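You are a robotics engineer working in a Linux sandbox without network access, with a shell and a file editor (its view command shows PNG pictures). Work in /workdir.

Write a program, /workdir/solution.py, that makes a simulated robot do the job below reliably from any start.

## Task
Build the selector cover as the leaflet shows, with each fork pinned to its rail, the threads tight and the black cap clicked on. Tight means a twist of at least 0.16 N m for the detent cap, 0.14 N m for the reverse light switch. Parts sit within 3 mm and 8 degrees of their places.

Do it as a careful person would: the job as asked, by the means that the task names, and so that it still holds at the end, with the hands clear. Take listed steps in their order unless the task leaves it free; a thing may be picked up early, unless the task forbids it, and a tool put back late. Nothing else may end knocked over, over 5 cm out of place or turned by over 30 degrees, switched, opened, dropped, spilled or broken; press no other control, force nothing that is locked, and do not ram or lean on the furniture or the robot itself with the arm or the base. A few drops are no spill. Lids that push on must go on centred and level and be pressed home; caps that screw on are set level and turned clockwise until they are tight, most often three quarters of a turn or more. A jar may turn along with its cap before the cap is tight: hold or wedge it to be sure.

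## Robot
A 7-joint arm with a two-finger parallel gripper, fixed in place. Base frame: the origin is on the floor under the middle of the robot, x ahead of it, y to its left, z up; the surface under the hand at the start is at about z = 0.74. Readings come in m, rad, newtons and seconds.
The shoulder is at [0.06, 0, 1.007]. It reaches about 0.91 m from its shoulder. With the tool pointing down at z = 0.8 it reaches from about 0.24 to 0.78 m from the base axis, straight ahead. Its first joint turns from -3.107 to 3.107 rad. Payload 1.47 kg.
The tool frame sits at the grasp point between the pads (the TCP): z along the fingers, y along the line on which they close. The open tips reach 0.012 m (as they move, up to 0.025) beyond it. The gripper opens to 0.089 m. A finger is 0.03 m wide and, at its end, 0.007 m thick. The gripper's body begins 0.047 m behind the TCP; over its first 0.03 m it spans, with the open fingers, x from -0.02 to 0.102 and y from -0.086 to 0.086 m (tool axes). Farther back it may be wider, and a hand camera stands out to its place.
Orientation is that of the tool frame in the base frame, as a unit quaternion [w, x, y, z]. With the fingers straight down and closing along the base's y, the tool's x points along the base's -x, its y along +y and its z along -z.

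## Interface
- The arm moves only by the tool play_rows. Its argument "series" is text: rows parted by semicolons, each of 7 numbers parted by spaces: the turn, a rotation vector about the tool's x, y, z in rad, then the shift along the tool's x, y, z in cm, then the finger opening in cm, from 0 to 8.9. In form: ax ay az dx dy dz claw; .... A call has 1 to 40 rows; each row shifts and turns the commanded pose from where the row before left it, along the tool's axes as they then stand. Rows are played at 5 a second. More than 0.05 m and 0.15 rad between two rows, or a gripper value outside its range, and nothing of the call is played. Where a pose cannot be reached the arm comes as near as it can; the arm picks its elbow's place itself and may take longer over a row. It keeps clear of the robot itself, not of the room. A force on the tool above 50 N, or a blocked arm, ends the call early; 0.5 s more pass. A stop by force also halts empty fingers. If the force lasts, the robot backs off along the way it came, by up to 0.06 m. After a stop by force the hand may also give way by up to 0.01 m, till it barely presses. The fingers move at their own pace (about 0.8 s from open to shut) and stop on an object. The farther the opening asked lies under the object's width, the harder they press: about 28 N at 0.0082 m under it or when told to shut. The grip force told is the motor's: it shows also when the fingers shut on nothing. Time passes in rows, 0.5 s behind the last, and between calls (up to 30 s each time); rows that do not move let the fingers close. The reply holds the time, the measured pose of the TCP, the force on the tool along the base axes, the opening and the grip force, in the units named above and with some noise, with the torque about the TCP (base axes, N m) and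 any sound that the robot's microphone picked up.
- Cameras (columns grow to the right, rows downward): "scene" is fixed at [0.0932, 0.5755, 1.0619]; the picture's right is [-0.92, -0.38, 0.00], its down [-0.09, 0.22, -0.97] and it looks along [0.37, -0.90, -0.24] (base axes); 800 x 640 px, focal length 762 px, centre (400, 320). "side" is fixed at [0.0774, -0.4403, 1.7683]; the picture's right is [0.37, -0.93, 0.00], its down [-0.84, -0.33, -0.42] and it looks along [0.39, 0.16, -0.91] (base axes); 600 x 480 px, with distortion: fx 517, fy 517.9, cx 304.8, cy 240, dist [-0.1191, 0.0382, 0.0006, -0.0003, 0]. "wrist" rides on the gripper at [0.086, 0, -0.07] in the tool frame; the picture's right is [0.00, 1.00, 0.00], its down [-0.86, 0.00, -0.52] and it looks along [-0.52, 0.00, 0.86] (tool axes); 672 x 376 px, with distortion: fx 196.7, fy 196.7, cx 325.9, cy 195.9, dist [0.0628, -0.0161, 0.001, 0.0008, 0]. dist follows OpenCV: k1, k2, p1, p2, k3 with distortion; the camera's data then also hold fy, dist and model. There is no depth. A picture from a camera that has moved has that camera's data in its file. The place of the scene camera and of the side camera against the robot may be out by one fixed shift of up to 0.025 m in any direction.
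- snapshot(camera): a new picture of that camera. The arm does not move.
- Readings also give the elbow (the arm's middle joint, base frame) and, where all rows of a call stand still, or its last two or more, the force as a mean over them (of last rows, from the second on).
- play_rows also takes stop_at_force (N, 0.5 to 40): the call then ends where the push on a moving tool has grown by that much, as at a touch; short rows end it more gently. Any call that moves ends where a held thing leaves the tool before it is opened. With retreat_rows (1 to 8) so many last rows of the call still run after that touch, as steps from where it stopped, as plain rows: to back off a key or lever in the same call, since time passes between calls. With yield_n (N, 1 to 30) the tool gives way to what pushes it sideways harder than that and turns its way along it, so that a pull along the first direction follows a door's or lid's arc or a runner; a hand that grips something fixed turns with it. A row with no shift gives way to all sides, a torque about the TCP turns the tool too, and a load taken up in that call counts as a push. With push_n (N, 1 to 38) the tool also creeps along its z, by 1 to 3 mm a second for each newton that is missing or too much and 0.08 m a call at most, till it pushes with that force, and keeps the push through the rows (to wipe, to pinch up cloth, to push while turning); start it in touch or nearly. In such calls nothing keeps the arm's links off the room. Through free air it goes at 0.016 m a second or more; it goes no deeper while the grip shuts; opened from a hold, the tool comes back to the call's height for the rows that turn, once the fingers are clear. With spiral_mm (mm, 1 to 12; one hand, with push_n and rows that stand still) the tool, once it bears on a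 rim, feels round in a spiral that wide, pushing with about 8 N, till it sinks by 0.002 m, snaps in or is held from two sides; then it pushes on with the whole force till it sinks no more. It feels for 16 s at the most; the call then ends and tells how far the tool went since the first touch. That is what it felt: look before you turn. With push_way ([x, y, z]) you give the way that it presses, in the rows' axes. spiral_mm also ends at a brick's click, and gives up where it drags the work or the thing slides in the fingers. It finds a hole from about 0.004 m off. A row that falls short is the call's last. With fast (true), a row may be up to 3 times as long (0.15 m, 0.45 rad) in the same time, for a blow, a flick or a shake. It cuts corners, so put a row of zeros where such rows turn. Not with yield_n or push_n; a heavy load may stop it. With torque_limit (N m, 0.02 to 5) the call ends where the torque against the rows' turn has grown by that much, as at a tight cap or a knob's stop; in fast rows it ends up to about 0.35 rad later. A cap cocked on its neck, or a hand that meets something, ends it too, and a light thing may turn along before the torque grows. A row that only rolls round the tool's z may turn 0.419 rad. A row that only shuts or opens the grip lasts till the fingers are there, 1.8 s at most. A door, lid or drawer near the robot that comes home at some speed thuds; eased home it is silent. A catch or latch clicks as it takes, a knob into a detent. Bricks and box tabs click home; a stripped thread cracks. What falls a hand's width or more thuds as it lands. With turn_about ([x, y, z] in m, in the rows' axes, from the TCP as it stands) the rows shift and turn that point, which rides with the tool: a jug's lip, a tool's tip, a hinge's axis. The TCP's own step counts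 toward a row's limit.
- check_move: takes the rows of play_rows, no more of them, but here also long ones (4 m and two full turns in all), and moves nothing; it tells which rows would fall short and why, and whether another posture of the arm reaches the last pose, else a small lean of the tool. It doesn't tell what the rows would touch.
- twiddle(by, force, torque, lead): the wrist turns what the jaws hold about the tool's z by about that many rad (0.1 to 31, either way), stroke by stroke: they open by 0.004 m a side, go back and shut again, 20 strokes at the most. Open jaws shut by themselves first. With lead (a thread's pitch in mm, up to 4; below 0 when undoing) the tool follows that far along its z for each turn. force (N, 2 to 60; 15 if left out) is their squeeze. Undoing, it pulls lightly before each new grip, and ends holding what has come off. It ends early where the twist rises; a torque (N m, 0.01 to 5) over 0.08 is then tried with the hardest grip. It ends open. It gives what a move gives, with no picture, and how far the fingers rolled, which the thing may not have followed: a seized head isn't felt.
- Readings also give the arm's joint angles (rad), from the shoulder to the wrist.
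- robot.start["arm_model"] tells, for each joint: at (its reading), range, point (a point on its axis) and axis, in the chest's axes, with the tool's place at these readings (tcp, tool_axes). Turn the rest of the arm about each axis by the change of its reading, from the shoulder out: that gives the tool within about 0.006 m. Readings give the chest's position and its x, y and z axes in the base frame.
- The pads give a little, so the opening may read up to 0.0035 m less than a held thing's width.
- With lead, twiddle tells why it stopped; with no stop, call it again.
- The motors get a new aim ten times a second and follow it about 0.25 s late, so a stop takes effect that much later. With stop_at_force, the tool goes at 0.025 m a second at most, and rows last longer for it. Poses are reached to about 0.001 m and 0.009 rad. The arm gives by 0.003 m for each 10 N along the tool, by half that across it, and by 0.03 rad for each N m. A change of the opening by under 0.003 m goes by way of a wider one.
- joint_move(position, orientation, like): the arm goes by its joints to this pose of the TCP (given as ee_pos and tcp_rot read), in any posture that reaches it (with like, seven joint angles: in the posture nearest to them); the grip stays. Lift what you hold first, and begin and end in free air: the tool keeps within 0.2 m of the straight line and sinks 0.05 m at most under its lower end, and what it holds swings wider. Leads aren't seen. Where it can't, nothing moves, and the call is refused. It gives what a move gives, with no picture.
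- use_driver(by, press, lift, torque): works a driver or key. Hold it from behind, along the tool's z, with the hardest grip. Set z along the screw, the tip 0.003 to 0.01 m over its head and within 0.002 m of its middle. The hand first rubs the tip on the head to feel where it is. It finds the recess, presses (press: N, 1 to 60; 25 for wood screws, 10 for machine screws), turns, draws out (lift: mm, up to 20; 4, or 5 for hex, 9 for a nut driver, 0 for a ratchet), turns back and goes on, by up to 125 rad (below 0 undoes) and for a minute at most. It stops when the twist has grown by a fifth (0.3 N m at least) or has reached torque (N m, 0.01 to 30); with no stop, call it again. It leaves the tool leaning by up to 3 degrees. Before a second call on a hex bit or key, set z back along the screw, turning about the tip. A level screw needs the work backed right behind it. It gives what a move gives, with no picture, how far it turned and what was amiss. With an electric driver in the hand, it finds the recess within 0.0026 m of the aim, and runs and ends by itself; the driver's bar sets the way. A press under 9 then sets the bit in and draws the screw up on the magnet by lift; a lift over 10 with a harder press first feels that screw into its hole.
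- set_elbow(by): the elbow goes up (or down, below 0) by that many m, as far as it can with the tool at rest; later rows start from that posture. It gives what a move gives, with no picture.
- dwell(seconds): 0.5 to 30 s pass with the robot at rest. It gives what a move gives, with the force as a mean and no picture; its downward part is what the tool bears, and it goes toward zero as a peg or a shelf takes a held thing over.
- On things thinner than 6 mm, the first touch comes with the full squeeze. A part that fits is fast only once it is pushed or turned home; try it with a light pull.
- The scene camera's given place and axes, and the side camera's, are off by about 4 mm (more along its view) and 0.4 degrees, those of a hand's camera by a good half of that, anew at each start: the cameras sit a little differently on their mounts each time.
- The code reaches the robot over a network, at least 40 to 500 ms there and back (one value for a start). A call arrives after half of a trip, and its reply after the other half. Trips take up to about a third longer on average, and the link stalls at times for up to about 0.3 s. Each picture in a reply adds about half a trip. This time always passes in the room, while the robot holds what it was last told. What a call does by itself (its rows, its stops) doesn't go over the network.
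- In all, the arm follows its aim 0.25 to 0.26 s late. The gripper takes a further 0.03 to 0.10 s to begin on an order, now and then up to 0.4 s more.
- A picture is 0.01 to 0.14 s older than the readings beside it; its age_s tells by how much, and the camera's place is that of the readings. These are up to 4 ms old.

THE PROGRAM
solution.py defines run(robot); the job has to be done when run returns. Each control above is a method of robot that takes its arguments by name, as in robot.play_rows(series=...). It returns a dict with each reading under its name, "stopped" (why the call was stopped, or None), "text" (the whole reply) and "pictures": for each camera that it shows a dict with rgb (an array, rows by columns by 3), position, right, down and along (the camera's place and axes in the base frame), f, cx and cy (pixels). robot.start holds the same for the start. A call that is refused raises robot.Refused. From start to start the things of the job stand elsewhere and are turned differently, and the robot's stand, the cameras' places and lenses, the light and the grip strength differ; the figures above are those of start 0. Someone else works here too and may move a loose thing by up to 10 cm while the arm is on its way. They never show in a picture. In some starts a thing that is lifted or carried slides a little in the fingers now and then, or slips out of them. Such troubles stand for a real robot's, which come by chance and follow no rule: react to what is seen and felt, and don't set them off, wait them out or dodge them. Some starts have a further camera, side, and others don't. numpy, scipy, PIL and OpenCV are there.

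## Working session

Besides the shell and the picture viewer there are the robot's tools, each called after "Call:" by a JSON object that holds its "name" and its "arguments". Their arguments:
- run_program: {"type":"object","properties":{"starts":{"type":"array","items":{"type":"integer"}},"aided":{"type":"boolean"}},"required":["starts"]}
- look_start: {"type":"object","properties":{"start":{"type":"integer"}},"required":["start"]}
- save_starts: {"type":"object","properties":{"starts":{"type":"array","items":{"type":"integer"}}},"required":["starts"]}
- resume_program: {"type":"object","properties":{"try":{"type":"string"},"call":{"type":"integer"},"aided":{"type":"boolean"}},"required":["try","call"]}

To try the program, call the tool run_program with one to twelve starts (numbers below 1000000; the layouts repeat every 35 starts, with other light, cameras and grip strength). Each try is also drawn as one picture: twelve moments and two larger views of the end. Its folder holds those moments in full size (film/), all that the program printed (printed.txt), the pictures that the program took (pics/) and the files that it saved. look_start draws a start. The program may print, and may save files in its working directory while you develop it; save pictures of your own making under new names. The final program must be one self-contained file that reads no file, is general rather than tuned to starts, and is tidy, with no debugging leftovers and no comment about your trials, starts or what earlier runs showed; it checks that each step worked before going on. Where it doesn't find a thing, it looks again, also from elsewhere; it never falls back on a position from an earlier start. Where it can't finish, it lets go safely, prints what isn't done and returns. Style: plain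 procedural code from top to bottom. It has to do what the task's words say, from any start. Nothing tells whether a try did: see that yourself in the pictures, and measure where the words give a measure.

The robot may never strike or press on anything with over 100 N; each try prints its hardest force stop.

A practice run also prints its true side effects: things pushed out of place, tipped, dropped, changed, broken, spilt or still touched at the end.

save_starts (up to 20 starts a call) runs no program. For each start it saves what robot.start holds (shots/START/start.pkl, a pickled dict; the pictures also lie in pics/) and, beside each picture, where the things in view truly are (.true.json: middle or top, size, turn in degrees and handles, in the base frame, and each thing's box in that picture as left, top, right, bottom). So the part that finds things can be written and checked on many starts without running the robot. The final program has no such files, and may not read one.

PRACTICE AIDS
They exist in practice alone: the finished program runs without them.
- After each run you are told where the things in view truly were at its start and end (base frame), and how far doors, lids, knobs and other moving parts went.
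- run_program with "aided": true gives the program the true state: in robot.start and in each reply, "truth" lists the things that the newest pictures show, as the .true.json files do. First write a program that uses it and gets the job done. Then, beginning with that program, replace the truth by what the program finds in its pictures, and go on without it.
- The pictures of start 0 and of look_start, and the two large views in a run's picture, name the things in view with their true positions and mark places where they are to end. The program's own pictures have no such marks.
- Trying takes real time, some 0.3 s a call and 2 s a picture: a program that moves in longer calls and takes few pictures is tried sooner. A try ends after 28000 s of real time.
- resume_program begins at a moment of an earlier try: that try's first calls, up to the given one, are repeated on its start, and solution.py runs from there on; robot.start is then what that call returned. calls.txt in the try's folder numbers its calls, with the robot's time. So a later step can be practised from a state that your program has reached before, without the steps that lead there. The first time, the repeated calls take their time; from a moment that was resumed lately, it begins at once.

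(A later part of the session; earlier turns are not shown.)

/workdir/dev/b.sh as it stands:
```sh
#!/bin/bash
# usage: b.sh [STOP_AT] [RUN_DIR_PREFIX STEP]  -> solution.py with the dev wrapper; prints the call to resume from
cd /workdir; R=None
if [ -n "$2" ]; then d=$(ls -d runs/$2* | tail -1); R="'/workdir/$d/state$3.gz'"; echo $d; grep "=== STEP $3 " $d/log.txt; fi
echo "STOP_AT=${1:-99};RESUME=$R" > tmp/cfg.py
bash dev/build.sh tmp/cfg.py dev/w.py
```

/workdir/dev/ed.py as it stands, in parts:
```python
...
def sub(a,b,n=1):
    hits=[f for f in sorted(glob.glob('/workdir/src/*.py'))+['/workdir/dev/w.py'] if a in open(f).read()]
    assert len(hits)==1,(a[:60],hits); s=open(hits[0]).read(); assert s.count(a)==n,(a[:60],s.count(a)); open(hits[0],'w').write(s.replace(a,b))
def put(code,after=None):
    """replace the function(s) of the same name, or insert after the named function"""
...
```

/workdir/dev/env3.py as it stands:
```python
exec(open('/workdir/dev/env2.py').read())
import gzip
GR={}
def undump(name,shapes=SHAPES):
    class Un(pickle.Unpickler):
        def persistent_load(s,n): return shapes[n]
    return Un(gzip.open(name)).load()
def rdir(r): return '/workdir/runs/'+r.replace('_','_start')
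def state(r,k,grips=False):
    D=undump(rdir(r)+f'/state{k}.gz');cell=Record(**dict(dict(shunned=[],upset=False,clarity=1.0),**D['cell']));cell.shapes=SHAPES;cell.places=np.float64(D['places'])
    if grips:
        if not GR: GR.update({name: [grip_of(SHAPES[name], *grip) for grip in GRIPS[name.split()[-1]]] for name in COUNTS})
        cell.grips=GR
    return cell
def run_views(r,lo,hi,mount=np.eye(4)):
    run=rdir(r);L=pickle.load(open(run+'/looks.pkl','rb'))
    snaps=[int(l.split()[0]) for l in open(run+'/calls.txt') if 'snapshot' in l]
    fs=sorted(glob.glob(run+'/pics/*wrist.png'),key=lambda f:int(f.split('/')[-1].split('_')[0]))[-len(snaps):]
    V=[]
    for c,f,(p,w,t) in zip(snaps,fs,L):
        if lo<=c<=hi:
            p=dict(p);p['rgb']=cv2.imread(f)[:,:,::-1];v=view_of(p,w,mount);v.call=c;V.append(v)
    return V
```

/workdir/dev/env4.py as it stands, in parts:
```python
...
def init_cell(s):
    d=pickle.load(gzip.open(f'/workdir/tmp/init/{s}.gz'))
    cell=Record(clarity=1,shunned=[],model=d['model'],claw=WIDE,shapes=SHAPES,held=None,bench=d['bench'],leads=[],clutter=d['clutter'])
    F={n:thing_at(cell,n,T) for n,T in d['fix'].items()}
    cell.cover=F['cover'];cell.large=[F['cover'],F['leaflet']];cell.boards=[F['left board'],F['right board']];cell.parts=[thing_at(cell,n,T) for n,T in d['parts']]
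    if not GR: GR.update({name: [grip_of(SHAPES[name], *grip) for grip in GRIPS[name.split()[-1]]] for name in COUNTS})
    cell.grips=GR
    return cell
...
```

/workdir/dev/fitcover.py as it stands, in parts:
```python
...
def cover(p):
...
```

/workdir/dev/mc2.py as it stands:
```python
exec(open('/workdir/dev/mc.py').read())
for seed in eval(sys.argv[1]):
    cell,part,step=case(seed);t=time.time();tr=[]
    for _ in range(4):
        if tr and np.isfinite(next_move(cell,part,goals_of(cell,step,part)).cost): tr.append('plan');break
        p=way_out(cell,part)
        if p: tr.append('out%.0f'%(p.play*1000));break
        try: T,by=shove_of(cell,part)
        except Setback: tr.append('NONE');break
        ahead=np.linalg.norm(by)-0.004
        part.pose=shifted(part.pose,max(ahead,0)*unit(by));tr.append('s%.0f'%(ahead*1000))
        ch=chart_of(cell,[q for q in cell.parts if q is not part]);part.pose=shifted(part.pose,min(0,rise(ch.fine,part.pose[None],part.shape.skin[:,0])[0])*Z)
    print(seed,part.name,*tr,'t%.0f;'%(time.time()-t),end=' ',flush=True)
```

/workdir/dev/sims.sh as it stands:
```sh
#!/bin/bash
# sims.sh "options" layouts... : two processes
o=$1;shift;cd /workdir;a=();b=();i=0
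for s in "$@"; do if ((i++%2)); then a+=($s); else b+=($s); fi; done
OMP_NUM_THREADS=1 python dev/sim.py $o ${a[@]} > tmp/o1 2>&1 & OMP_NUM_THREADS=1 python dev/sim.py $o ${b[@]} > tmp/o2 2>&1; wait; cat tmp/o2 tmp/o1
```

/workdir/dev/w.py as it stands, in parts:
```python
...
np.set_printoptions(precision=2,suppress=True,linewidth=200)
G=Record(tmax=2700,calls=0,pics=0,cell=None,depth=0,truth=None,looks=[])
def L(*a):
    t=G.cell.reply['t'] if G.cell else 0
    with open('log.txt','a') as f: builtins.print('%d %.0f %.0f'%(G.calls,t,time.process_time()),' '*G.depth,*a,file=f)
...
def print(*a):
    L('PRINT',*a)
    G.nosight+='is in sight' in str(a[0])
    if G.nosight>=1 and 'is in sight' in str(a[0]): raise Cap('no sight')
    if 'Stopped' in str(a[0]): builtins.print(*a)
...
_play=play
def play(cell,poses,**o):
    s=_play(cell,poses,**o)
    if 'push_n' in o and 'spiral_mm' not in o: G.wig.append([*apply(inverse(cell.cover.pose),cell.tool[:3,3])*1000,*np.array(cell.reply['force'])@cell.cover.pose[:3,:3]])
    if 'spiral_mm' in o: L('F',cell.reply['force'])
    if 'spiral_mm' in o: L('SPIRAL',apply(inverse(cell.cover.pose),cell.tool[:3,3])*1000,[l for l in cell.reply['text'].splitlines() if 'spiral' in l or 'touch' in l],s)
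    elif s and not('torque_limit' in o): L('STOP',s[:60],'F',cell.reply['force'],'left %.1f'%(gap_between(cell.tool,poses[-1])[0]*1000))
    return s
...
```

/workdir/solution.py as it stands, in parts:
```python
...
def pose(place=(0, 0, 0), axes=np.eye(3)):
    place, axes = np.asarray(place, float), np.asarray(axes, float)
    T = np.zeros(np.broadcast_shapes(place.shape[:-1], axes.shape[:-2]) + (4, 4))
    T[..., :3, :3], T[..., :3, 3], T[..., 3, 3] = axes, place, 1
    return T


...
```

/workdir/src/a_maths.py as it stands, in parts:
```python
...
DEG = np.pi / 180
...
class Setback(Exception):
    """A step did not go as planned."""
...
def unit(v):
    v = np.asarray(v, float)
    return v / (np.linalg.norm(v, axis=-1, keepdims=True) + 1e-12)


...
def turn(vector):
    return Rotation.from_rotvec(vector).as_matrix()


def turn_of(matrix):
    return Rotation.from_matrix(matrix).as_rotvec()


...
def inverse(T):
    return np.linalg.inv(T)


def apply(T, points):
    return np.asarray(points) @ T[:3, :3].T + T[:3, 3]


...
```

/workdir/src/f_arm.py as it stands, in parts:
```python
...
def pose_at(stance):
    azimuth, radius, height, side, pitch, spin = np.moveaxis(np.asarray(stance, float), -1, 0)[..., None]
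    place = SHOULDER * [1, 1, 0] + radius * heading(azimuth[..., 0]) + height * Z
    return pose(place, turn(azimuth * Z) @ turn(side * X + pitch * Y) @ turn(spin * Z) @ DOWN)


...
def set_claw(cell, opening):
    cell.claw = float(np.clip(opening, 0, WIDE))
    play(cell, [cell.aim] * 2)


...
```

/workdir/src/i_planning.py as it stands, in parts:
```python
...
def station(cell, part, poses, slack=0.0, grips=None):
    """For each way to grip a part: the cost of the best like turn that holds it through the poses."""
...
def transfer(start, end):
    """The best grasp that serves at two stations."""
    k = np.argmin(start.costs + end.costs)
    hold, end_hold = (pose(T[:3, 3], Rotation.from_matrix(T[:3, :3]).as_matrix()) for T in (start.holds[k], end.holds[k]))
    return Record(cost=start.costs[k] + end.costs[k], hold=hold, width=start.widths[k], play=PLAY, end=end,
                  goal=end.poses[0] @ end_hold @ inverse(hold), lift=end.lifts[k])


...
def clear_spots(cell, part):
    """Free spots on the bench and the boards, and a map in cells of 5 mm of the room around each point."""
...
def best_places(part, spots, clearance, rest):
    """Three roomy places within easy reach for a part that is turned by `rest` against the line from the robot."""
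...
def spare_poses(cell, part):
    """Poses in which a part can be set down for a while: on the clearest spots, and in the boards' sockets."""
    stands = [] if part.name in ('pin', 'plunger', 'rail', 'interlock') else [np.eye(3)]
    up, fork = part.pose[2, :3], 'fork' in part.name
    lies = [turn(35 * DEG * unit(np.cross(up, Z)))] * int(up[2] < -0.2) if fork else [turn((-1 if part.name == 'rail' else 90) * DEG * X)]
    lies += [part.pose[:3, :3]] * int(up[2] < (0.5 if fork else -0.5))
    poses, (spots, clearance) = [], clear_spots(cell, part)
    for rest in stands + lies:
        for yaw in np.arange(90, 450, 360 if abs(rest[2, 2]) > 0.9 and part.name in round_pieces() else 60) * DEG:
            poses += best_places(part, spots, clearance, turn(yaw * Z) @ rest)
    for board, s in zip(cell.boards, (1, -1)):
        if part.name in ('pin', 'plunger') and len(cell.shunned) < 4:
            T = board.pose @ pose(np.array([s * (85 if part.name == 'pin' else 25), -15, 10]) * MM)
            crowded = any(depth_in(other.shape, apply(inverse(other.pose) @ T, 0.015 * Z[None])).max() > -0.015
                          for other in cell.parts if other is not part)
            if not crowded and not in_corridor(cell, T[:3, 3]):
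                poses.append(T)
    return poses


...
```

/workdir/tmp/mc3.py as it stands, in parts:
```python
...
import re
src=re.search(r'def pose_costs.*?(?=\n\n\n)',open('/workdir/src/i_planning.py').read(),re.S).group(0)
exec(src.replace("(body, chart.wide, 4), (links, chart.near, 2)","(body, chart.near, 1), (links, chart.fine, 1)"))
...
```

View /workdir/tmp/a.png

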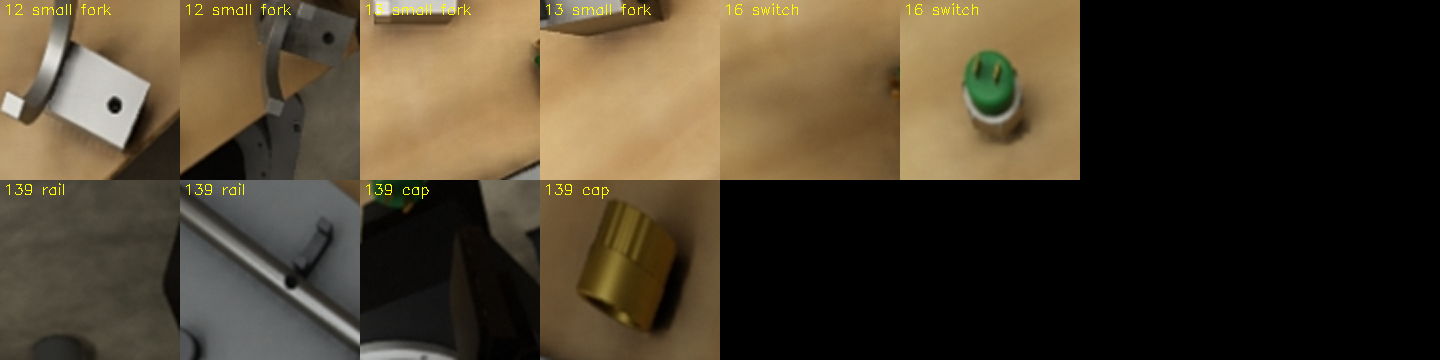

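```bash
cd /workdir && python - <<'EOF'
s=open('dev/w.py').read()
s=s.replace("""def play(cell,poses,**o):
    s=_play(cell,poses,**o)
""","""G.drops=0;G.rng=None
def play(cell,poses,**o):
    if G.rng is None: G.rng=np.random.default_rng(int(abs(cell.tool[:3,3]).sum()*1e4)+SEED)
    if cell.held and not o and G.drops<DROPS and len(poses)>2 and G.rng.uniform()<len(poses)/330:
        G.drops+=1;_play(cell,poses[:int(G.rng.integers(1,len(poses)))]);set_claw(cell,cell.held.width+0.012)
        L('PRINT TESTDROP',cell.held.name,(apply(inverse(cell.cover.pose),cell.tool[:3,3])*1000).round());raise Setback('test drop')
    s=_play(cell,poses,**o)
""").replace("tmax=2700","tmax=3000")
open('dev/w.py','w').write(s)
s=open('dev/b.sh').read().replace('RESUME=$R"','RESUME=$R;DROPS=${DROPS:-0};SEED=${SEED:-0}"');open('dev/b.sh','w').write(s)
EOF
bash dev/sims.sh "-s 1 -p 0.15 -m 3" 7 25 14 27
```

```text
Still running in the background as job /tmp/bash_jobs.1000/89110d8fc096 (pid 14927).
```

```bash
cd /workdir; cat tmp/o1 tmp/o2; ps aux --sort=-%cpu | head -5 | cut -c1-150; free -m | head -2
```

```text
25 ok calls 607 t 115 {'survey': 20, 'pick_up': 20, 'dislodge': 2} 
     SLIP pin(t90 r0.61) x1 
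     pin: the pin slipped out of the fingers x1 
     SLIP switch(t90 r0.56) x1 
     switch: the switch slipped out of the fingers x1
27 ok calls 611 t 92 {'survey': 26, 'pick_up': 21} 
     NOROUTE [ 1.62  0.49  0.83 -0.67  0.42 -2.13] [ 0.8   0.57  0.84  0.19 -0.76 -2.9 ] ['set_down', 'set_down'] x2 
     pin: there is no clear way for the arm x1 
     SLIP interlock(t90 r0.47) x1 
     interlock: the interlock slipped out of the fingers x1 
     cap: there is no clear way for the arm x1
7 ok calls 1100 t 515 {'survey': 26, 'pick_up': 56, 'dislodge': 38} 
     SLIP small fork(t134 r0.55) x1 
     small fork: the small fork slipped out of the fingers x2 
     SLIP small fork(t78 r0.62) x1 
     SLIP rail(t1 r0.58) x1 
     rail: the rail slipped out of the fingers x1 
     SLIP spring(t90 r0.47) x1 
     spring: the spring slipped out of the fingers x1
14 ok calls 727 t 129 {'survey': 26, 'pick_up': 30, 'dislodge': 1} 
     OOR [ 1.28  0.4   0.79 -0.06 -0.47  3.03] [ 1.28  0.15 -0.16  2.49 -2.21 -0.04 -0.96] ['pick_up', 'take', 'reach'] x2 
     big fork: the hand met something on its way down x2 
     SLIP big fork(t90 r0.42) x1 
     big fork: the big fork slipped out of the fingers x2 
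     SLIP big fork(t72 r0.69) x1 
     NOROUTE [ 0.66  0.63  0.82  0.   -0.    2.01] [ 0.59  0.53  0.82 -0.19 -1.03 -0.18] ['pick_up', 'take'] x1 
     breather: there is no clear way for the arm x1
USER       PID %CPU %MEM    VSZ   RSS TTY      STAT START   TIME COMMAND
root         1  0.4  0.3  68060 14820 ?        S<Ll Dec22   4:59 /process_api --firecracker-init --addr 0.0.0.0:2024 --max-ws-buffer-size 32768 --bloc
root     14918  0.4  0.0      0     0 ?        I    10:29   0:03 [kdamond.0]
root        43  0.0  0.0      0     0 ?        SN   Dec22   0:13 [khugepaged]
               total        used        free      shared  buff/cache   available
Mem:            3984         363        3545          13         343        3621
```

```bash
cd /workdir && cat > tmp/f134.py <<'EOF'
exec(open('/workdir/dev/env4.py').read())
cell=init_cell(7);cell.aim=pose_at([0,0.4,1,0,0,0])
for n in ('small fork','big fork'):
  p=[p for p in cell.parts if p.name==n][0];spots,cl=clear_spots(cell,p)
  for nm,R in (('t134',turn((134 if n[0]=='s' else 129)*DEG*X)),('front',turn(90*DEG*X)),('rear',turn(-90*DEG*X)),('side',turn(75*DEG*Y))):
    S=[station(cell,p,[best_places(p,spots,cl,turn(y*DEG*Z)@R)[0]]) for y in range(90,450,60)]
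    row=[]
    for t in (0,20,35,45):
        E=[station(cell,p,[best_places(p,spots,cl,turn(y*DEG*Z)@turn(t*DEG*unit(turn_of(R))))[0]],0.003) for y in range(90,450,60)]
        row.append('%d:%s'%(t,[round(float(min(transfer(s,e).cost for e in E)),0) for s in S]))
    print(n,nm,*row)
EOF
timeout 200 python tmp/f134.py
```

```text
small fork t134 0:[inf, inf, inf, inf, inf, inf] 20:[inf, inf, inf, inf, inf, inf] 35:[inf, inf, inf, inf, inf, inf] 45:[inf, inf, inf, inf, inf, inf]
small fork front 0:[inf, inf, inf, inf, inf, inf] 20:[inf, inf, inf, inf, inf, inf] 35:[inf, inf, inf, inf, inf, inf] 45:[inf, inf, inf, inf, inf, inf]
small fork rear 0:[2.0, 2.0, 2.0, 4.0, 2.0, 2.0] 20:[1.0, 1.0, 1.0, 2.0, 1.0, 1.0] 35:[1.0, 1.0, 1.0, 1.0, 1.0, 1.0] 45:[1.0, 1.0, 1.0, 1.0, 1.0, 1.0]
small fork side 0:[3.0, 3.0, 3.0, 3.0, 3.0, 3.0] 20:[2.0, 2.0, 2.0, 2.0, 2.0, 2.0] 35:[1.0, 1.0, 1.0, 1.0, 1.0, 1.0] 45:[1.0, 1.0, 1.0, 1.0, 1.0, 1.0]
big fork t134 0:[inf, inf, inf, inf, inf, inf] 20:[inf, inf, inf, inf, inf, inf] 35:[inf, inf, inf, inf, inf, inf] 45:[inf, inf, inf, inf, inf, inf]
big fork front 0:[inf, inf, inf, inf, inf, inf] 20:[inf, inf, inf, inf, inf, inf] 35:[inf, inf, inf, inf, inf, inf] 45:[inf, inf, inf, inf, inf, inf]
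big fork rear 0:[2.0, 2.0, 2.0, inf, 2.0, 2.0] 20:[1.0, 1.0, 1.0, 2.0, 1.0, 1.0] 35:[1.0, 1.0, 1.0, 1.0, 1.0, 1.0] 45:[1.0, 1.0, 1.0, 1.0, 1.0, 1.0]
big fork side 0:[4.0, 4.0, 4.0, 4.0, 4.0, 4.0] 20:[2.0, 2.0, 2.0, 2.0, 2.0, 2.0] 35:[1.0, 1.0, 1.0, 1.0, 1.0, 1.0] 45:[1.0, 1.0, 1.0, 1.0, 1.0, 1.0]
```

```bash
cd /workdir && sed -i "s/for t in (0,20,35,45)/for t in (205,220,235)/; s/,('rear',turn(-90\*DEG\*X)),('side',turn(75\*DEG\*Y))//" tmp/f134.py && timeout 200 python tmp/f134.py
```

```text
small fork t134 205:[1.0, 1.0, 1.0, 2.0, 1.0, 1.0] 220:[2.0, 2.0, 2.0, 3.0, 2.0, 2.0] 235:[3.0, 3.0, 3.0, inf, 3.0, 3.0]
small fork front 205:[inf, inf, inf, inf, inf, inf] 220:[inf, inf, inf, inf, inf, inf] 235:[inf, inf, inf, inf, inf, inf]
big fork t134 205:[1.0, 1.0, 2.0, 3.0, 1.0, 2.0] 220:[2.0, 2.0, 3.0, 4.0, 2.0, 2.0] 235:[3.0, 3.0, 4.0, inf, 4.0, 3.0]
big fork front 205:[4.0, 4.0, inf, inf, inf, inf] 220:[inf, inf, inf, inf, inf, inf] 235:[inf, inf, inf, inf, inf, inf]
```

```bash
cd /workdir && python - <<'EOF'
exec(open('/workdir/dev/ed.py').read())
put('''
def spare_rests(part):
    """How a part can be turned when it is set down: its usual rests, and as it lies now if that is an odd way."""
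    now, lying = part.pose[:3, :3], turn((-1 if part.name == 'rail' else 90) * DEG * X)
    if 'fork' not in part.name:
        return [np.eye(3)] * (part.name not in ('pin', 'plunger', 'rail', 'interlock')) + [lying] + [now] * int(now[2, 2] < -0.5)
    if now[2, 1] > 0.5:
        # A fork that has tipped forward can only be rolled on over its prongs.
        return [np.eye(3), now @ turn(85 * DEG * X)]
    return [np.eye(3)] + [now] * int(now[2, 2] < 0.5)
''',after='best_places')
s=open('/workdir/src/i_planning.py').read()
a=s.index("    stands = [] if part.name in");b=s.index("    poses, (spots, clearance) = [], clear_spots")
open('/workdir/src/i_planning.py','w').write(s[:a]+s[b:])
sub("for rest in stands + lies:","for rest in spare_rests(part):")
EOF
sed -n '/^def spare_poses/,/^def in_socket/p' src/i_planning.py; OMP_NUM_THREADS=1 timeout 100 python dev/mc2.py "[5,113,150]"; DROPS=3 SEED=1 bash dev/b.sh; tail -c 300 solution.py | head -3; python -c "import ast;ast.parse(open('/workdir/solution.py').read())"
```

```text
def spare_poses(cell, part):
    """Poses in which a part can be set down for a while: on the clearest spots, and in the boards' sockets."""
    poses, (spots, clearance) = [], clear_spots(cell, part)
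    for rest in spare_rests(part):
        for yaw in np.arange(90, 450, 360 if abs(rest[2, 2]) > 0.9 and part.name in round_pieces() else 60) * DEG:
            poses += best_places(part, spots, clearance, turn(yaw * Z) @ rest)
    for board, s in zip(cell.boards, (1, -1)):
        if part.name in ('pin', 'plunger') and len(cell.shunned) < 4:
            T = board.pose @ pose(np.array([s * (85 if part.name == 'pin' else 25), -15, 10]) * MM)
            crowded = any(depth_in(other.shape, apply(inverse(other.pose) @ T, 0.015 * Z[None])).max() > -0.015
                          for other in cell.parts if other is not part)
            if not crowded and not in_corridor(cell, T[:3, 3]):
                poses.append(T)
    return poses


def in_socket(part, T):
5 cap out10 t13; 113 small fork out10 t3; 150 big fork out10 t2; built 2358 lines
bot):
    try: _run(robot)
    except Cap as e: L('PRINT CAP',e);builtins.print('CAP',e)
```

Call:
{"name": "run_program", "arguments": {"starts": [2,3,4,6,11,12,13,14,15,16,23,134], "aided": true}}

```text
start 2: the program ran to its end; ended at 1546 s after 985 calls; force stops 0; side effects: none; picture: runs/038_start2/film.png
truly, at the start (base frame, m): selector cover middle [0.599, 0.354, 0.771], turned -45.0 degrees; big shift fork middle [0.431, 0.344, 0.771], turned 125.0 degrees; selector rail middle [0.25, 0.556, 0.755], turned 79.0 degrees; fork pin middle [0.559, 0.135, 0.757], turned 20.0 degrees; detent plunger middle [0.344, 0.345, 0.769], turned -13.0 degrees; detent spring middle [0.316, 0.303, 0.748], turned 10.0 degrees; small shift fork middle [0.437, 0.243, 0.768], turned 75.0 degrees; selector rail middle [0.724, -0.011, 0.757], turned -119.0 degrees; fork pin middle [0.88, 0.131, 0.757], turned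 13.0 degrees; detent plunger middle [0.756, 0.303, 0.759], turned -42.0 degrees; detent spring middle [0.549, 0.178, 0.748], turned 163.0 degrees; interlock plunger middle [0.264, 0.408, 0.757], turned -14.0 degrees; detent cap middle [0.443, 0.414, 0.769], turned 44.0 degrees; detent cap middle [0.803, 0.092, 0.769], turned -4.0 degrees; reverse light switch middle [0.602, 0.186, 0.76], turned 56.0 degrees; breather cap middle [0.513, 0.219, 0.747], turned -163.0 degrees
truly, at the end (base frame, m): selector cover middle [0.599, 0.354, 0.771], turned -45.0 degrees; big shift fork middle [0.567, 0.371, 0.799], turned -46.0 degrees; selector rail middle [0.568, 0.372, 0.78], turned -45.0 degrees; fork pin middle [0.608, 0.316, 0.787], turned 24.0 degrees; detent plunger middle [0.61, 0.414, 0.803], turned 6.0 degrees; small shift fork middle [0.615, 0.323, 0.796], turned -45.0 degrees; selector rail middle [0.616, 0.323, 0.78], turned -45.0 degrees; fork pin middle [0.559, 0.364, 0.787], turned 50.0 degrees; detent plunger middle [0.658, 0.366, 0.803], turned -4.0 degrees; interlock plunger middle [0.561, 0.317, 0.78], turned -45.0 degrees; detent cap middle [0.61, 0.414, 0.813], turned -37.0 degrees; detent cap middle [0.658, 0.365, 0.813], turned 67.0 degrees; reverse light switch middle [0.508, 0.392, 0.78], turned 23.0 degrees; breather cap middle [0.635, 0.264, 0.774], turned 20.0 degrees; second grey parts board middle [0.738, 0.094, 0.753], turned -45.0 degrees; first grey parts board middle [0.349, 0.477, 0.753], turned -46.0 degrees

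start 3: the program ran to its end; ended at 2191 s after 1330 calls; force stops 0; side effects: none; picture: runs/038_start3/film.png
truly, at the start (base frame, m): selector cover middle [0.648, 0.217, 0.771], turned 48.0 degrees; big shift fork middle [0.575, 0.431, 0.761], turned 70.0 degrees; selector rail middle [0.258, 0.523, 0.753], turned 52.0 degrees; fork pin middle [0.535, 0.453, 0.757], turned 99.0 degrees; detent plunger middle [0.318, 0.223, 0.759], turned -140.0 degrees; detent spring middle [0.47, 0.081, 0.748], turned -158.0 degrees; small shift fork middle [0.688, -0.156, 0.768], turned 69.0 degrees; selector rail middle [0.886, -0.176, 0.752], turned -140.0 degrees; fork pin middle [0.781, 0.152, 0.757], turned 126.0 degrees; detent plunger middle [0.496, 0.152, 0.759], turned -26.0 degrees; detent spring middle [0.703, -0.045, 0.758], turned -62.0 degrees; interlock plunger middle [0.266, 0.269, 0.747], turned 67.0 degrees; detent cap middle [0.43, 0.191, 0.759], turned 169.0 degrees; detent cap middle [0.575, 0.022, 0.759], turned -140.0 degrees; reverse light switch middle [0.617, -0.05, 0.76], turned 103.0 degrees; breather cap middle [0.866, 0.093, 0.747], turned 123.0 degrees
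truly, at the end (base frame, m): selector cover middle [0.648, 0.218, 0.771], turned 48.0 degrees; big shift fork middle [0.634, 0.185, 0.799], turned 49.0 degrees; selector rail middle [0.633, 0.185, 0.78], turned 48.0 degrees; fork pin middle [0.641, 0.178, 0.787], turned 160.0 degrees; detent plunger middle [0.634, 0.276, 0.803], turned -93.0 degrees; small shift fork middle [0.679, 0.235, 0.796], turned 48.0 degrees; selector rail middle [0.678, 0.237, 0.78], turned 48.0 degrees; fork pin middle [0.687, 0.229, 0.787], turned 140.0 degrees; detent plunger middle [0.589, 0.226, 0.803], turned 122.0 degrees; interlock plunger middle [0.688, 0.181, 0.78], turned 48.0 degrees; detent cap middle [0.588, 0.226, 0.813], turned 92.0 degrees; detent cap middle [0.634, 0.276, 0.813], turned 20.0 degrees; reverse light switch middle [0.616, 0.125, 0.78], turned -58.0 degrees; breather cap middle [0.737, 0.259, 0.774], turned -166.0 degrees; second grey parts board middle [0.774, -0.011, 0.753], turned -45.0 degrees; selector leaflet middle [0.846, 0.432, 0.873], turned -32.0 degrees

start 4: the program ran to its end; ended at 1786 s after 1119 calls; force stops 0; side effects: none; picture: runs/038_start4/film.png
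truly, at the start (base frame, m): selector cover middle [0.611, 0.355, 0.771], turned -44.0 degrees; big shift fork middle [0.366, 0.262, 0.771], turned -26.0 degrees; selector rail middle [0.334, 0.531, 0.758], turned -102.0 degrees; fork pin middle [0.523, 0.499, 0.757], turned -10.0 degrees; detent plunger middle [0.264, 0.468, 0.769], turned 28.0 degrees; detent spring middle [0.274, 0.415, 0.758], turned -124.0 degrees; small shift fork middle [0.855, 0.137, 0.778], turned 174.0 degrees; selector rail middle [0.522, 0.074, 0.748], turned 42.0 degrees; fork pin middle [0.598, 0.225, 0.757], turned -157.0 degrees; detent plunger middle [0.769, -0.029, 0.769], turned -146.0 degrees; detent spring middle [0.806, 0.009, 0.758], turned -89.0 degrees; interlock plunger middle [0.508, 0.573, 0.747], turned 2.0 degrees; detent cap middle [0.277, 0.352, 0.759], turned -91.0 degrees; detent cap middle [0.498, 0.252, 0.759], turned 11.0 degrees; reverse light switch middle [0.753, 0.117, 0.77], turned -148.0 degrees; breather cap middle [0.572, 0.089, 0.752], turned 34.0 degrees
truly, at the end (base frame, m): selector cover middle [0.611, 0.355, 0.771], turned -44.0 degrees; big shift fork middle [0.579, 0.37, 0.799], turned -44.0 degrees; selector rail middle [0.58, 0.372, 0.78], turned -44.0 degrees; fork pin middle [0.572, 0.363, 0.787], turned 60.0 degrees; detent plunger middle [0.621, 0.415, 0.803], turned 80.0 degrees; small shift fork middle [0.628, 0.323, 0.796], turned -44.0 degrees; selector rail middle [0.629, 0.324, 0.78], turned -44.0 degrees; fork pin middle [0.62, 0.316, 0.787], turned -179.0 degrees; detent plunger middle [0.67, 0.368, 0.803], turned -111.0 degrees; interlock plunger middle [0.574, 0.317, 0.78], turned -44.0 degrees; detent cap middle [0.621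, 0.415, 0.813], turned 53.0 degrees; detent cap middle [0.67, 0.368, 0.813], turned 108.0 degrees; reverse light switch middle [0.52, 0.39, 0.78], turned 126.0 degrees; breather cap middle [0.65, 0.265, 0.774], turned 81.0 degrees; second grey parts board middle [0.733, 0.1, 0.753], turned -47.0 degrees; selector leaflet middle [0.864, 0.449, 0.873], turned -60.0 degrees

start 6: the program ran to its end; ended at 1660 s after 1017 calls; force stops 0; side effects: none; picture: runs/038_start6/film.png
truly, at the start (base frame, m): selector cover middle [0.528, -0.23, 0.771], turned -90.0 degrees; big shift fork middle [0.47, 0.111, 0.781], turned 84.0 degrees; selector rail middle [0.594, 0.043, 0.748], turned -102.0 degrees; fork pin middle [0.392, 0.166, 0.756], turned 27.0 degrees; detent plunger middle [0.381, 0.013, 0.769], turned 72.0 degrees; detent spring middle [0.512, 0.04, 0.758], turned -115.0 degrees; small shift fork middle [0.547, -0.428, 0.778], turned -136.0 degrees; selector rail middle [0.265, -0.393, 0.748], turned 8.0 degrees; fork pin middle [0.445, -0.373, 0.757], turned 5.0 degrees; detent plunger middle [0.588, -0.49, 0.759], turned -62.0 degrees; detent spring middle [0.345, -0.353, 0.748], turned -63.0 degrees; interlock plunger middle [0.357, -0.3, 0.747], turned 133.0 degrees; detent cap middle [0.61, -0.074, 0.759], turned -43.0 degrees; detent cap middle [0.371, -0.462, 0.769], turned 76.0 degrees; reverse light switch middle [0.418, -0.202, 0.76], turned 51.0 degrees; breather cap middle [0.367, -0.669, 0.747], turned -88.0 degrees
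truly, at the end (base frame, m): selector cover middle [0.528, -0.23, 0.771], turned -90.0 degrees; big shift fork middle [0.517, -0.196, 0.799], turned -90.0 degrees; selector rail middle [0.518, -0.196, 0.78], turned 90.0 degrees; fork pin middle [0.506, -0.265, 0.787], turned 81.0 degrees; detent plunger middle [0.578, -0.196, 0.803], turned 17.0 degrees; small shift fork middle [0.517, -0.264, 0.796], turned -90.0 degrees; selector rail middle [0.518, -0.264, 0.78], turned -90.0 degrees; fork pin middle [0.507, -0.196, 0.787], turned -66.0 degrees; detent plunger middle [0.578, -0.264, 0.803], turned -14.0 degrees; interlock plunger middle [0.475, -0.231, 0.78], turned 90.0 degrees; detent cap middle [0.578, -0.196, 0.813], turned -172.0 degrees; detent cap middle [0.578, -0.264, 0.813], turned 144.0 degrees; reverse light switch middle [0.49, -0.14, 0.78], turned 10.0 degrees; breather cap middle [0.49, -0.32, 0.774], turned -128.0 degrees; second grey parts board middle [0.438, -0.505, 0.753], turned -90.0 degrees; selector leaflet middle [0.816, -0.308, 0.873], turned -89.0 degrees

start 11: the program ran to its end; ended at 1822 s after 1064 calls; force stops 0; side effects: none; picture: runs/038_start11/film.png
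truly, at the start (base frame, m): selector cover middle [0.532, -0.275, 0.771], turned -173.0 degrees; big shift fork middle [0.583, -0.091, 0.771], turned -179.0 degrees; selector rail middle [0.325, 0.122, 0.756], turned -104.0 degrees; fork pin middle [0.294, 0.026, 0.757], turned -29.0 degrees; detent plunger middle [0.613, -0.02, 0.759], turned -80.0 degrees; detent spring middle [0.559, 0.037, 0.748], turned 121.0 degrees; small shift fork middle [0.305, -0.398, 0.768], turned 177.0 degrees; selector rail middle [0.333, -0.571, 0.757], turned 11.0 degrees; fork pin middle [0.461, -0.623, 0.756], turned -99.0 degrees; detent plunger middle [0.29, -0.437, 0.759], turned -176.0 degrees; detent spring middle [0.586, -0.461, 0.748], turned -167.0 degrees; interlock plunger middle [0.456, 0.067, 0.757], turned 76.0 degrees; detent cap middle [0.387, 0.058, 0.769], turned -88.0 degrees; detent cap middle [0.507, -0.403, 0.769], turned 110.0 degrees; reverse light switch middle [0.35, -0.248, 0.76], turned 125.0 degrees; breather cap middle [0.273, -0.486, 0.747], turned 175.0 degrees
truly, at the end (base frame, m): selector cover middle [0.532, -0.275, 0.771], turned -173.0 degrees; big shift fork middle [0.564, -0.261, 0.799], turned -173.0 degrees; selector rail middle [0.497, -0.27, 0.78], turned -173.0 degrees; fork pin middle [0.562, -0.25, 0.787], turned -166.0 degrees; detent plunger middle [0.571, -0.32, 0.803], turned -38.0 degrees; small shift fork middle [0.497, -0.268, 0.796], turned -173.0 degrees; selector rail middle [0.564, -0.262, 0.78], turned -173.0 degrees; fork pin middle [0.496, -0.258, 0.787], turned 42.0 degrees; detent plunger middle [0.504, -0.329, 0.803], turned 29.0 degrees; interlock plunger middle [0.526, -0.222, 0.78], turned -173.0 degrees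; detent cap middle [0.504, -0.329, 0.813], turned -138.0 degrees; detent cap middle [0.571, -0.321, 0.813], turned -30.0 degrees; reverse light switch middle [0.616, -0.227, 0.78], turned 2.0 degrees; breather cap middle [0.438, -0.248, 0.774], turned -48.0 degrees; second grey parts board middle [0.438, -0.505, 0.753], turned -90.0 degrees; first grey parts board middle [0.437, 0.045, 0.753], turned -89.0 degrees

start 12: the program ran to its end; ended at 1822 s after 1099 calls; force stops 0; side effects: none; picture: runs/038_start12/film.png
truly, at the start (base frame, m): selector cover middle [0.534, 0.224, 0.771], turned -139.0 degrees; big shift fork middle [0.743, 0.274, 0.771], turned 130.0 degrees; selector rail middle [0.306, 0.362, 0.754], turned -140.0 degrees; fork pin middle [0.581, 0.119, 0.757], turned 59.0 degrees; detent plunger middle [0.216, 0.475, 0.759], turned 159.0 degrees; detent spring middle [0.452, 0.439, 0.758], turned 75.0 degrees; small shift fork middle [0.552, 0.047, 0.768], turned -21.0 degrees; selector rail middle [0.673, -0.055, 0.748], turned 44.0 degrees; fork pin middle [0.726, -0.043, 0.756], turned -150.0 degrees; detent plunger middle [0.795, -0.013, 0.769], turned -15.0 degrees; detent spring middle [0.688, 0.306, 0.748], turned 139.0 degrees; interlock plunger middle [0.339, 0.247, 0.747], turned 165.0 degrees; detent cap middle [0.575, 0.491, 0.759], turned -125.0 degrees; detent cap middle [0.663, 0.349, 0.759], turned -92.0 degrees; reverse light switch middle [0.904, 0.172, 0.76], turned 148.0 degrees; breather cap middle [0.605, 0.103, 0.748], turned -112.0 degrees
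truly, at the end (base frame, m): selector cover middle [0.534, 0.224, 0.771], turned -139.0 degrees; big shift fork middle [0.552, 0.254, 0.799], turned -139.0 degrees; selector rail middle [0.553, 0.253, 0.78], turned -139.0 degrees; fork pin middle [0.546, 0.262, 0.787], turned 131.0 degrees; detent plunger middle [0.541, 0.164, 0.803], turned -94.0 degrees; small shift fork middle [0.5, 0.209, 0.796], turned -139.0 degrees; selector rail middle [0.501, 0.208, 0.78], turned -139.0 degrees; fork pin middle [0.493, 0.217, 0.787], turned 146.0 degrees; detent plunger middle [0.592, 0.208, 0.803], turned 177.0 degrees; interlock plunger middle [0.499, 0.265, 0.78], turned -139.0 degrees; detent cap middle [0.541, 0.164, 0.813], turned 22.0 degrees; detent cap middle [0.592, 0.208, 0.813], turned 42.0 degrees; reverse light switch middle [0.576, 0.311, 0.78], turned 55.0 degrees; breather cap middle [0.441, 0.193, 0.774], turned 137.0 degrees; first grey parts board middle [0.401, 0.438, 0.753], turned -44.0 degrees; second grey parts board middle [0.771, 0.061, 0.753], turned -45.0 degrees

start 13: the program ran to its end; ended at 1948 s after 1248 calls; force stops 0; side effects: none; picture: runs/038_start13/film.png
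truly, at the start (base frame, m): selector cover middle [0.571, 0.317, 0.771], turned -45.0 degrees; big shift fork middle [0.497, 0.419, 0.771], turned -133.0 degrees; selector rail middle [0.316, 0.245, 0.748], turned 70.0 degrees; fork pin middle [0.283, 0.434, 0.756], turned -26.0 degrees; detent plunger middle [0.473, 0.245, 0.759], turned 83.0 degrees; detent spring middle [0.407, 0.443, 0.758], turned -47.0 degrees; small shift fork middle [0.785, 0.211, 0.768], turned 32.0 degrees; selector rail middle [0.801, -0.077, 0.748], turned -121.0 degrees; fork pin middle [0.598, -0.003, 0.752], turned 131.0 degrees; detent plunger middle [0.516, 0.229, 0.759], turned 161.0 degrees; detent spring middle [0.443, 0.111, 0.748], turned 86.0 degrees; interlock plunger middle [0.381, 0.483, 0.757], turned -48.0 degrees; detent cap middle [0.361, 0.434, 0.769], turned -161.0 degrees; detent cap middle [0.696, -0.013, 0.769], turned -112.0 degrees; reverse light switch middle [0.815, 0.159, 0.752], turned 142.0 degrees; breather cap middle [0.593, 0.153, 0.747], turned 132.0 degrees
truly, at the end (base frame, m): selector cover middle [0.571, 0.317, 0.771], turned -45.0 degrees; big shift fork middle [0.54, 0.333, 0.799], turned -46.0 degrees; selector rail middle [0.541, 0.334, 0.78], turned -45.0 degrees; fork pin middle [0.581, 0.279, 0.787], turned -143.0 degrees; detent plunger middle [0.583, 0.376, 0.803], turned -66.0 degrees; detent spring middle [0.583, 0.377, 0.82], turned 141.0 degrees; small shift fork middle [0.588, 0.285, 0.796], turned -45.0 degrees; selector rail middle [0.589, 0.286, 0.78], turned 135.0 degrees; fork pin middle [0.532, 0.327, 0.787], turned -115.0 degrees; detent plunger middle [0.631, 0.328, 0.803], turned 6.0 degrees; interlock plunger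 middle [0.533, 0.279, 0.78], turned -45.0 degrees; detent cap middle [0.583, 0.376, 0.813], turned -63.0 degrees; detent cap middle [0.631, 0.328, 0.813], turned -113.0 degrees; reverse light switch middle [0.481, 0.354, 0.78], turned 121.0 degrees; breather cap middle [0.608, 0.226, 0.774], turned 106.0 degrees; second grey parts board middle [0.702, 0.059, 0.753], turned -45.0 degrees

start 14: the program ran to its end; ended at 604 s after 376 calls; force stops 0; side effects: none; picture: runs/038_start14/film.png
truly, at the start (base frame, m): selector cover middle [0.434, 0.439, 0.771], turned -128.0 degrees; big shift fork middle [0.174, 0.379, 0.761], turned -114.0 degrees; selector rail middle [0.103, 0.652, 0.754], turned 88.0 degrees; fork pin middle [0.22, 0.65, 0.756], turned 121.0 degrees; detent plunger middle [0.287, 0.548, 0.769], turned -31.0 degrees; detent spring middle [0.277, 0.385, 0.748], turned -149.0 degrees; small shift fork middle [0.686, 0.293, 0.768], turned -171.0 degrees; selector rail middle [0.689, -0.012, 0.748], turned 168.0 degrees; fork pin middle [0.474, 0.326, 0.757], turned -120.0 degrees; detent plunger middle [0.742, 0.07, 0.759], turned -156.0 degrees; detent spring middle [0.362, 0.144, 0.748], turned -46.0 degrees; interlock plunger middle [0.306, 0.234, 0.747], turned -99.0 degrees; detent cap middle [0.216, 0.319, 0.759], turned -89.0 degrees; detent cap middle [0.413, 0.13, 0.759], turned -26.0 degrees; reverse light switch middle [0.579, 0.008, 0.76], turned 172.0 degrees; breather cap middle [0.509, 0.263, 0.752], turned -150.0 degrees
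truly, at the end (base frame, m): selector cover middle [0.434, 0.439, 0.771], turned -128.0 degrees; big shift fork middle [0.446, 0.473, 0.799], turned -127.0 degrees; selector rail middle [0.447, 0.472, 0.78], turned 52.0 degrees; fork pin middle [0.22, 0.65, 0.756], turned 121.0 degrees; detent plunger middle [0.287, 0.548, 0.769], turned -31.0 degrees; detent spring middle [0.277, 0.385, 0.748], turned -149.0 degrees; small shift fork middle [0.404, 0.42, 0.796], turned -128.0 degrees; selector rail middle [0.689, -0.012, 0.748], turned 168.0 degrees; fork pin middle [0.474, 0.326, 0.757], turned -120.0 degrees; detent plunger middle [0.742, 0.07, 0.759], turned -156.0 degrees; detent spring middle [0.362, 0.144, 0.748], turned -46.0 degrees; interlock plunger middle [0.306, 0.234, 0.747], turned -99.0 degrees; detent cap middle [0.216, 0.319, 0.759], turned -89.0 degrees; detent cap middle [0.413, 0.13, 0.759], turned -26.0 degrees; reverse light switch middle [0.579, 0.008, 0.76], turned 172.0 degrees; breather cap middle [0.509, 0.263, 0.752], turned -150.0 degrees
Stopped: the rail could not be fitted. Not done: rail, rail, pin, pin, interlock, plunger, plunger, spring, spring, cap, cap, switch, breather.

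start 15: the program ran to its end; ended at 2130 s after 1334 calls; force stops 0; side effects: none; picture: runs/038_start15/film.png
truly, at the start (base frame, m): selector cover middle [0.28, 0.528, 0.771], turned 0.0 degrees; big shift fork middle [0.283, 0.403, 0.771], turned -160.0 degrees; selector rail middle [-0.018, 0.382, 0.761], turned 10.0 degrees; fork pin middle [0.148, 0.266, 0.757], turned -130.0 degrees; detent plunger middle [-0.17, 0.427, 0.759], turned 49.0 degrees; detent spring middle [0.033, 0.498, 0.758], turned -90.0 degrees; small shift fork middle [0.291, 0.318, 0.768], turned 116.0 degrees; selector rail middle [0.634, 0.447, 0.763], turned 3.0 degrees; fork pin middle [0.546, 0.318, 0.757], turned 16.0 degrees; detent plunger middle [0.51, 0.584, 0.746], turned 4.0 degrees; detent spring middle [0.546, 0.401, 0.758], turned 9.0 degrees; interlock plunger middle [0.125, 0.453, 0.757], turned 48.0 degrees; detent cap middle [0.106, 0.333, 0.769], turned -84.0 degrees; detent cap middle [0.541, 0.484, 0.769], turned 95.0 degrees; reverse light switch middle [0.443, 0.288, 0.752], turned 3.0 degrees; breather cap middle [0.642, 0.321, 0.752], turned 115.0 degrees
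truly, at the end (base frame, m): selector cover middle [0.28, 0.528, 0.771], turned 0.0 degrees; big shift fork middle [0.246, 0.517, 0.799], turned 0.0 degrees; selector rail middle [0.246, 0.519, 0.78], turned 0.0 degrees; fork pin middle [0.245, 0.506, 0.787], turned 85.0 degrees; detent plunger middle [0.246, 0.578, 0.803], turned 1.0 degrees; detent spring middle [0.246, 0.578, 0.82], turned 79.0 degrees; small shift fork middle [0.314, 0.517, 0.796], turned 0.0 degrees; selector rail middle [0.314, 0.519, 0.78], turned 180.0 degrees; fork pin middle [0.314, 0.508, 0.787], turned -6.0 degrees; detent plunger middle [0.314, 0.578, 0.803], turned -42.0 degrees; detent spring middle [0.314, 0.578, 0.82], turned -111.0 degrees; interlock plunger middle [0.281, 0.476, 0.78], turned 0.0 degrees; detent cap middle [0.314, 0.578, 0.813], turned -127.0 degrees; detent cap middle [0.246, 0.578, 0.813], turned -48.0 degrees; reverse light switch middle [0.19, 0.49, 0.78], turned 78.0 degrees; breather cap middle [0.37, 0.49, 0.775], turned -40.0 degrees

start 16: the program ran to its end; ended at 1535 s after 1044 calls; force stops 0; side effects: none; picture: runs/038_start16/film.png
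truly, at the start (base frame, m): selector cover middle [0.505, 0.31, 0.771], turned -47.0 degrees; big shift fork middle [0.334, 0.308, 0.761], turned 160.0 degrees; selector rail middle [0.249, 0.489, 0.758], turned -159.0 degrees; fork pin middle [0.228, 0.246, 0.757], turned 100.0 degrees; detent plunger middle [0.112, 0.54, 0.759], turned 30.0 degrees; detent spring middle [0.12, 0.362, 0.748], turned 11.0 degrees; small shift fork middle [0.404, 0.202, 0.768], turned 40.0 degrees; selector rail middle [0.729, -0.108, 0.753], turned -125.0 degrees; fork pin middle [0.73, 0.044, 0.756], turned 99.0 degrees; detent plunger middle [0.529, 0.137, 0.759], turned 74.0 degrees; detent spring middle [0.67, 0.054, 0.758], turned 179.0 degrees; interlock plunger middle [0.138, 0.412, 0.757], turned -38.0 degrees; detent cap middle [0.433, 0.477, 0.759], turned 147.0 degrees; detent cap middle [0.471, 0.131, 0.754], turned -132.0 degrees; reverse light switch middle [0.709, 0.239, 0.76], turned 92.0 degrees; breather cap middle [0.699, 0.168, 0.747], turned 137.0 degrees
truly, at the end (base frame, m): selector cover middle [0.505, 0.31, 0.771], turned -47.0 degrees; big shift fork middle [0.473, 0.327, 0.799], turned -47.0 degrees; selector rail middle [0.474, 0.328, 0.78], turned -47.0 degrees; fork pin middle [0.466, 0.32, 0.787], turned 11.0 degrees; detent plunger middle [0.564, 0.32, 0.803], turned 159.0 degrees; small shift fork middle [0.52, 0.278, 0.796], turned -47.0 degrees; selector rail middle [0.521, 0.279, 0.78], turned -47.0 degrees; fork pin middle [0.512, 0.271, 0.787], turned 135.0 degrees; interlock plunger middle [0.466, 0.274, 0.78], turned -47.0 degrees; detent cap middle [0.564, 0.32, 0.813], turned 68.0 degrees; detent cap middle [0.518, 0.369, 0.813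], turned 180.0 degrees; reverse light switch middle [0.415, 0.349, 0.78], turned 138.0 degrees; breather cap middle [0.539, 0.219, 0.774], turned 6.0 degrees; second grey parts board middle [0.632, 0.058, 0.753], turned -45.0 degrees; selector leaflet middle [0.724, 0.467, 0.873], turned -42.0 degrees; folded work t-shirt middle [1.012, 0.03, 0.769], turned -44.0 degrees

start 23: the program ran to its end; ended at 1408 s after 890 calls; force stops 0; side effects: selector pin0 on the floor; picture: runs/038_start23/film.png
truly, at the start (base frame, m): selector cover middle [0.45, 0.008, 0.771], turned -160.0 degrees; big shift fork middle [0.677, 0.029, 0.771], turned 166.0 degrees; selector rail middle [0.454, 0.434, 0.754], turned 22.0 degrees; fork pin middle [0.318, 0.191, 0.757], turned -12.0 degrees; detent plunger middle [0.618, 0.169, 0.759], turned 11.0 degrees; detent spring middle [0.673, 0.169, 0.748], turned -109.0 degrees; small shift fork middle [0.57, -0.149, 0.778], turned -134.0 degrees; selector rail middle [0.489, -0.345, 0.763], turned -90.0 degrees; fork pin middle [0.419, 0.142, 0.757], turned 32.0 degrees; detent plunger middle [0.505, -0.416, 0.759], turned -141.0 degrees; detent spring middle [0.509, -0.17, 0.758], turned 145.0 degrees; interlock plunger middle [0.456, 0.192, 0.757], turned 0.0 degrees; detent cap middle [0.655, 0.324, 0.759], turned 167.0 degrees; detent cap middle [0.356, -0.193, 0.759], turned -116.0 degrees; reverse light switch middle [0.511, -0.235, 0.77], turned -30.0 degrees; breather cap middle [0.627, -0.305, 0.747], turned 159.0 degrees
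truly, at the end (base frame, m): selector cover middle [0.449, 0.008, 0.771], turned -159.0 degrees; big shift fork middle [0.477, 0.031, 0.799], turned -159.0 degrees; selector rail middle [0.477, 0.029, 0.78], turned -159.0 degrees; detent plunger middle [0.618, 0.169, 0.759], turned 11.0 degrees; detent spring middle [0.673, 0.169, 0.748], turned -109.0 degrees; small shift fork middle [0.413, 0.006, 0.796], turned -160.0 degrees; selector rail middle [0.414, 0.005, 0.78], turned 21.0 degrees; fork pin middle [0.473, 0.04, 0.787], turned -147.0 degrees; detent plunger middle [0.505, -0.416, 0.759], turned -141.0 degrees; detent spring middle [0.509, -0.168, 0.758], turned 145.0 degrees; interlock plunger middle [0.456, 0.192, 0.757], turned 0.0 degrees; detent cap middle [0.655, 0.324, 0.759], turned 167.0 degrees; detent cap middle [0.356, -0.193, 0.759], turned -116.0 degrees; reverse light switch middle [0.511, -0.233, 0.77], turned -30.0 degrees; breather cap middle [0.627, -0.305, 0.747], turned 159.0 degrees; folded work t-shirt middle [0.737, -0.544, 0.769], turned -89.0 degrees
CAP no sight

start 134: the program ran to its end; ended at 1865 s after 1169 calls; force stops 0; side effects: none; picture: runs/038_start134/film.png
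truly, at the start (base frame, m): selector cover middle [0.526, 0.349, 0.771], turned -44.0 degrees; big shift fork middle [0.419, 0.174, 0.771], turned 19.0 degrees; selector rail middle [0.128, 0.53, 0.755], turned 8.0 degrees; fork pin middle [0.253, 0.326, 0.756], turned -166.0 degrees; detent plunger middle [0.34, 0.567, 0.759], turned -165.0 degrees; detent spring middle [0.302, 0.318, 0.745], turned -136.0 degrees; small shift fork middle [0.575, -0.019, 0.768], turned -143.0 degrees; selector rail middle [0.731, 0.031, 0.763], turned -45.0 degrees; fork pin middle [0.752, 0.177, 0.757], turned 27.0 degrees; detent plunger middle [0.624, 0.008, 0.769], turned 102.0 degrees; detent spring middle [0.723, 0.07, 0.758], turned 59.0 degrees; interlock plunger middle [0.494, 0.203, 0.747], turned 98.0 degrees; detent cap middle [0.371, 0.473, 0.769], turned -160.0 degrees; detent cap middle [0.737, 0.239, 0.754], turned -56.0 degrees; reverse light switch middle [0.658, 0.124, 0.77], turned 165.0 degrees; breather cap middle [0.413, 0.272, 0.747], turned 111.0 degrees
truly, at the end (base frame, m): selector cover middle [0.526, 0.349, 0.771], turned -44.0 degrees; big shift fork middle [0.495, 0.364, 0.799], turned -44.0 degrees; selector rail middle [0.495, 0.366, 0.78], turned -44.0 degrees; fork pin middle [0.488, 0.358, 0.787], turned 116.0 degrees; detent plunger middle [0.586, 0.361, 0.803], turned 28.0 degrees; small shift fork middle [0.544, 0.317, 0.796], turned -43.0 degrees; selector rail middle [0.545, 0.318, 0.78], turned -44.0 degrees; fork pin middle [0.536, 0.31, 0.787], turned -51.0 degrees; detent plunger middle [0.536, 0.409, 0.803], turned -30.0 degrees; interlock plunger middle [0.49, 0.31, 0.78], turned -44.0 degrees; detent cap middle [0.536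, 0.408, 0.813], turned 140.0 degrees; detent cap middle [0.586, 0.362, 0.813], turned 122.0 degrees; reverse light switch middle [0.435, 0.383, 0.78], turned 117.0 degrees; breather cap middle [0.565, 0.259, 0.774], turned -45.0 degrees; second grey parts board middle [0.668, 0.093, 0.753], turned -45.0 degrees; selector leaflet middle [0.804, 0.448, 0.873], turned -51.0 degrees
```

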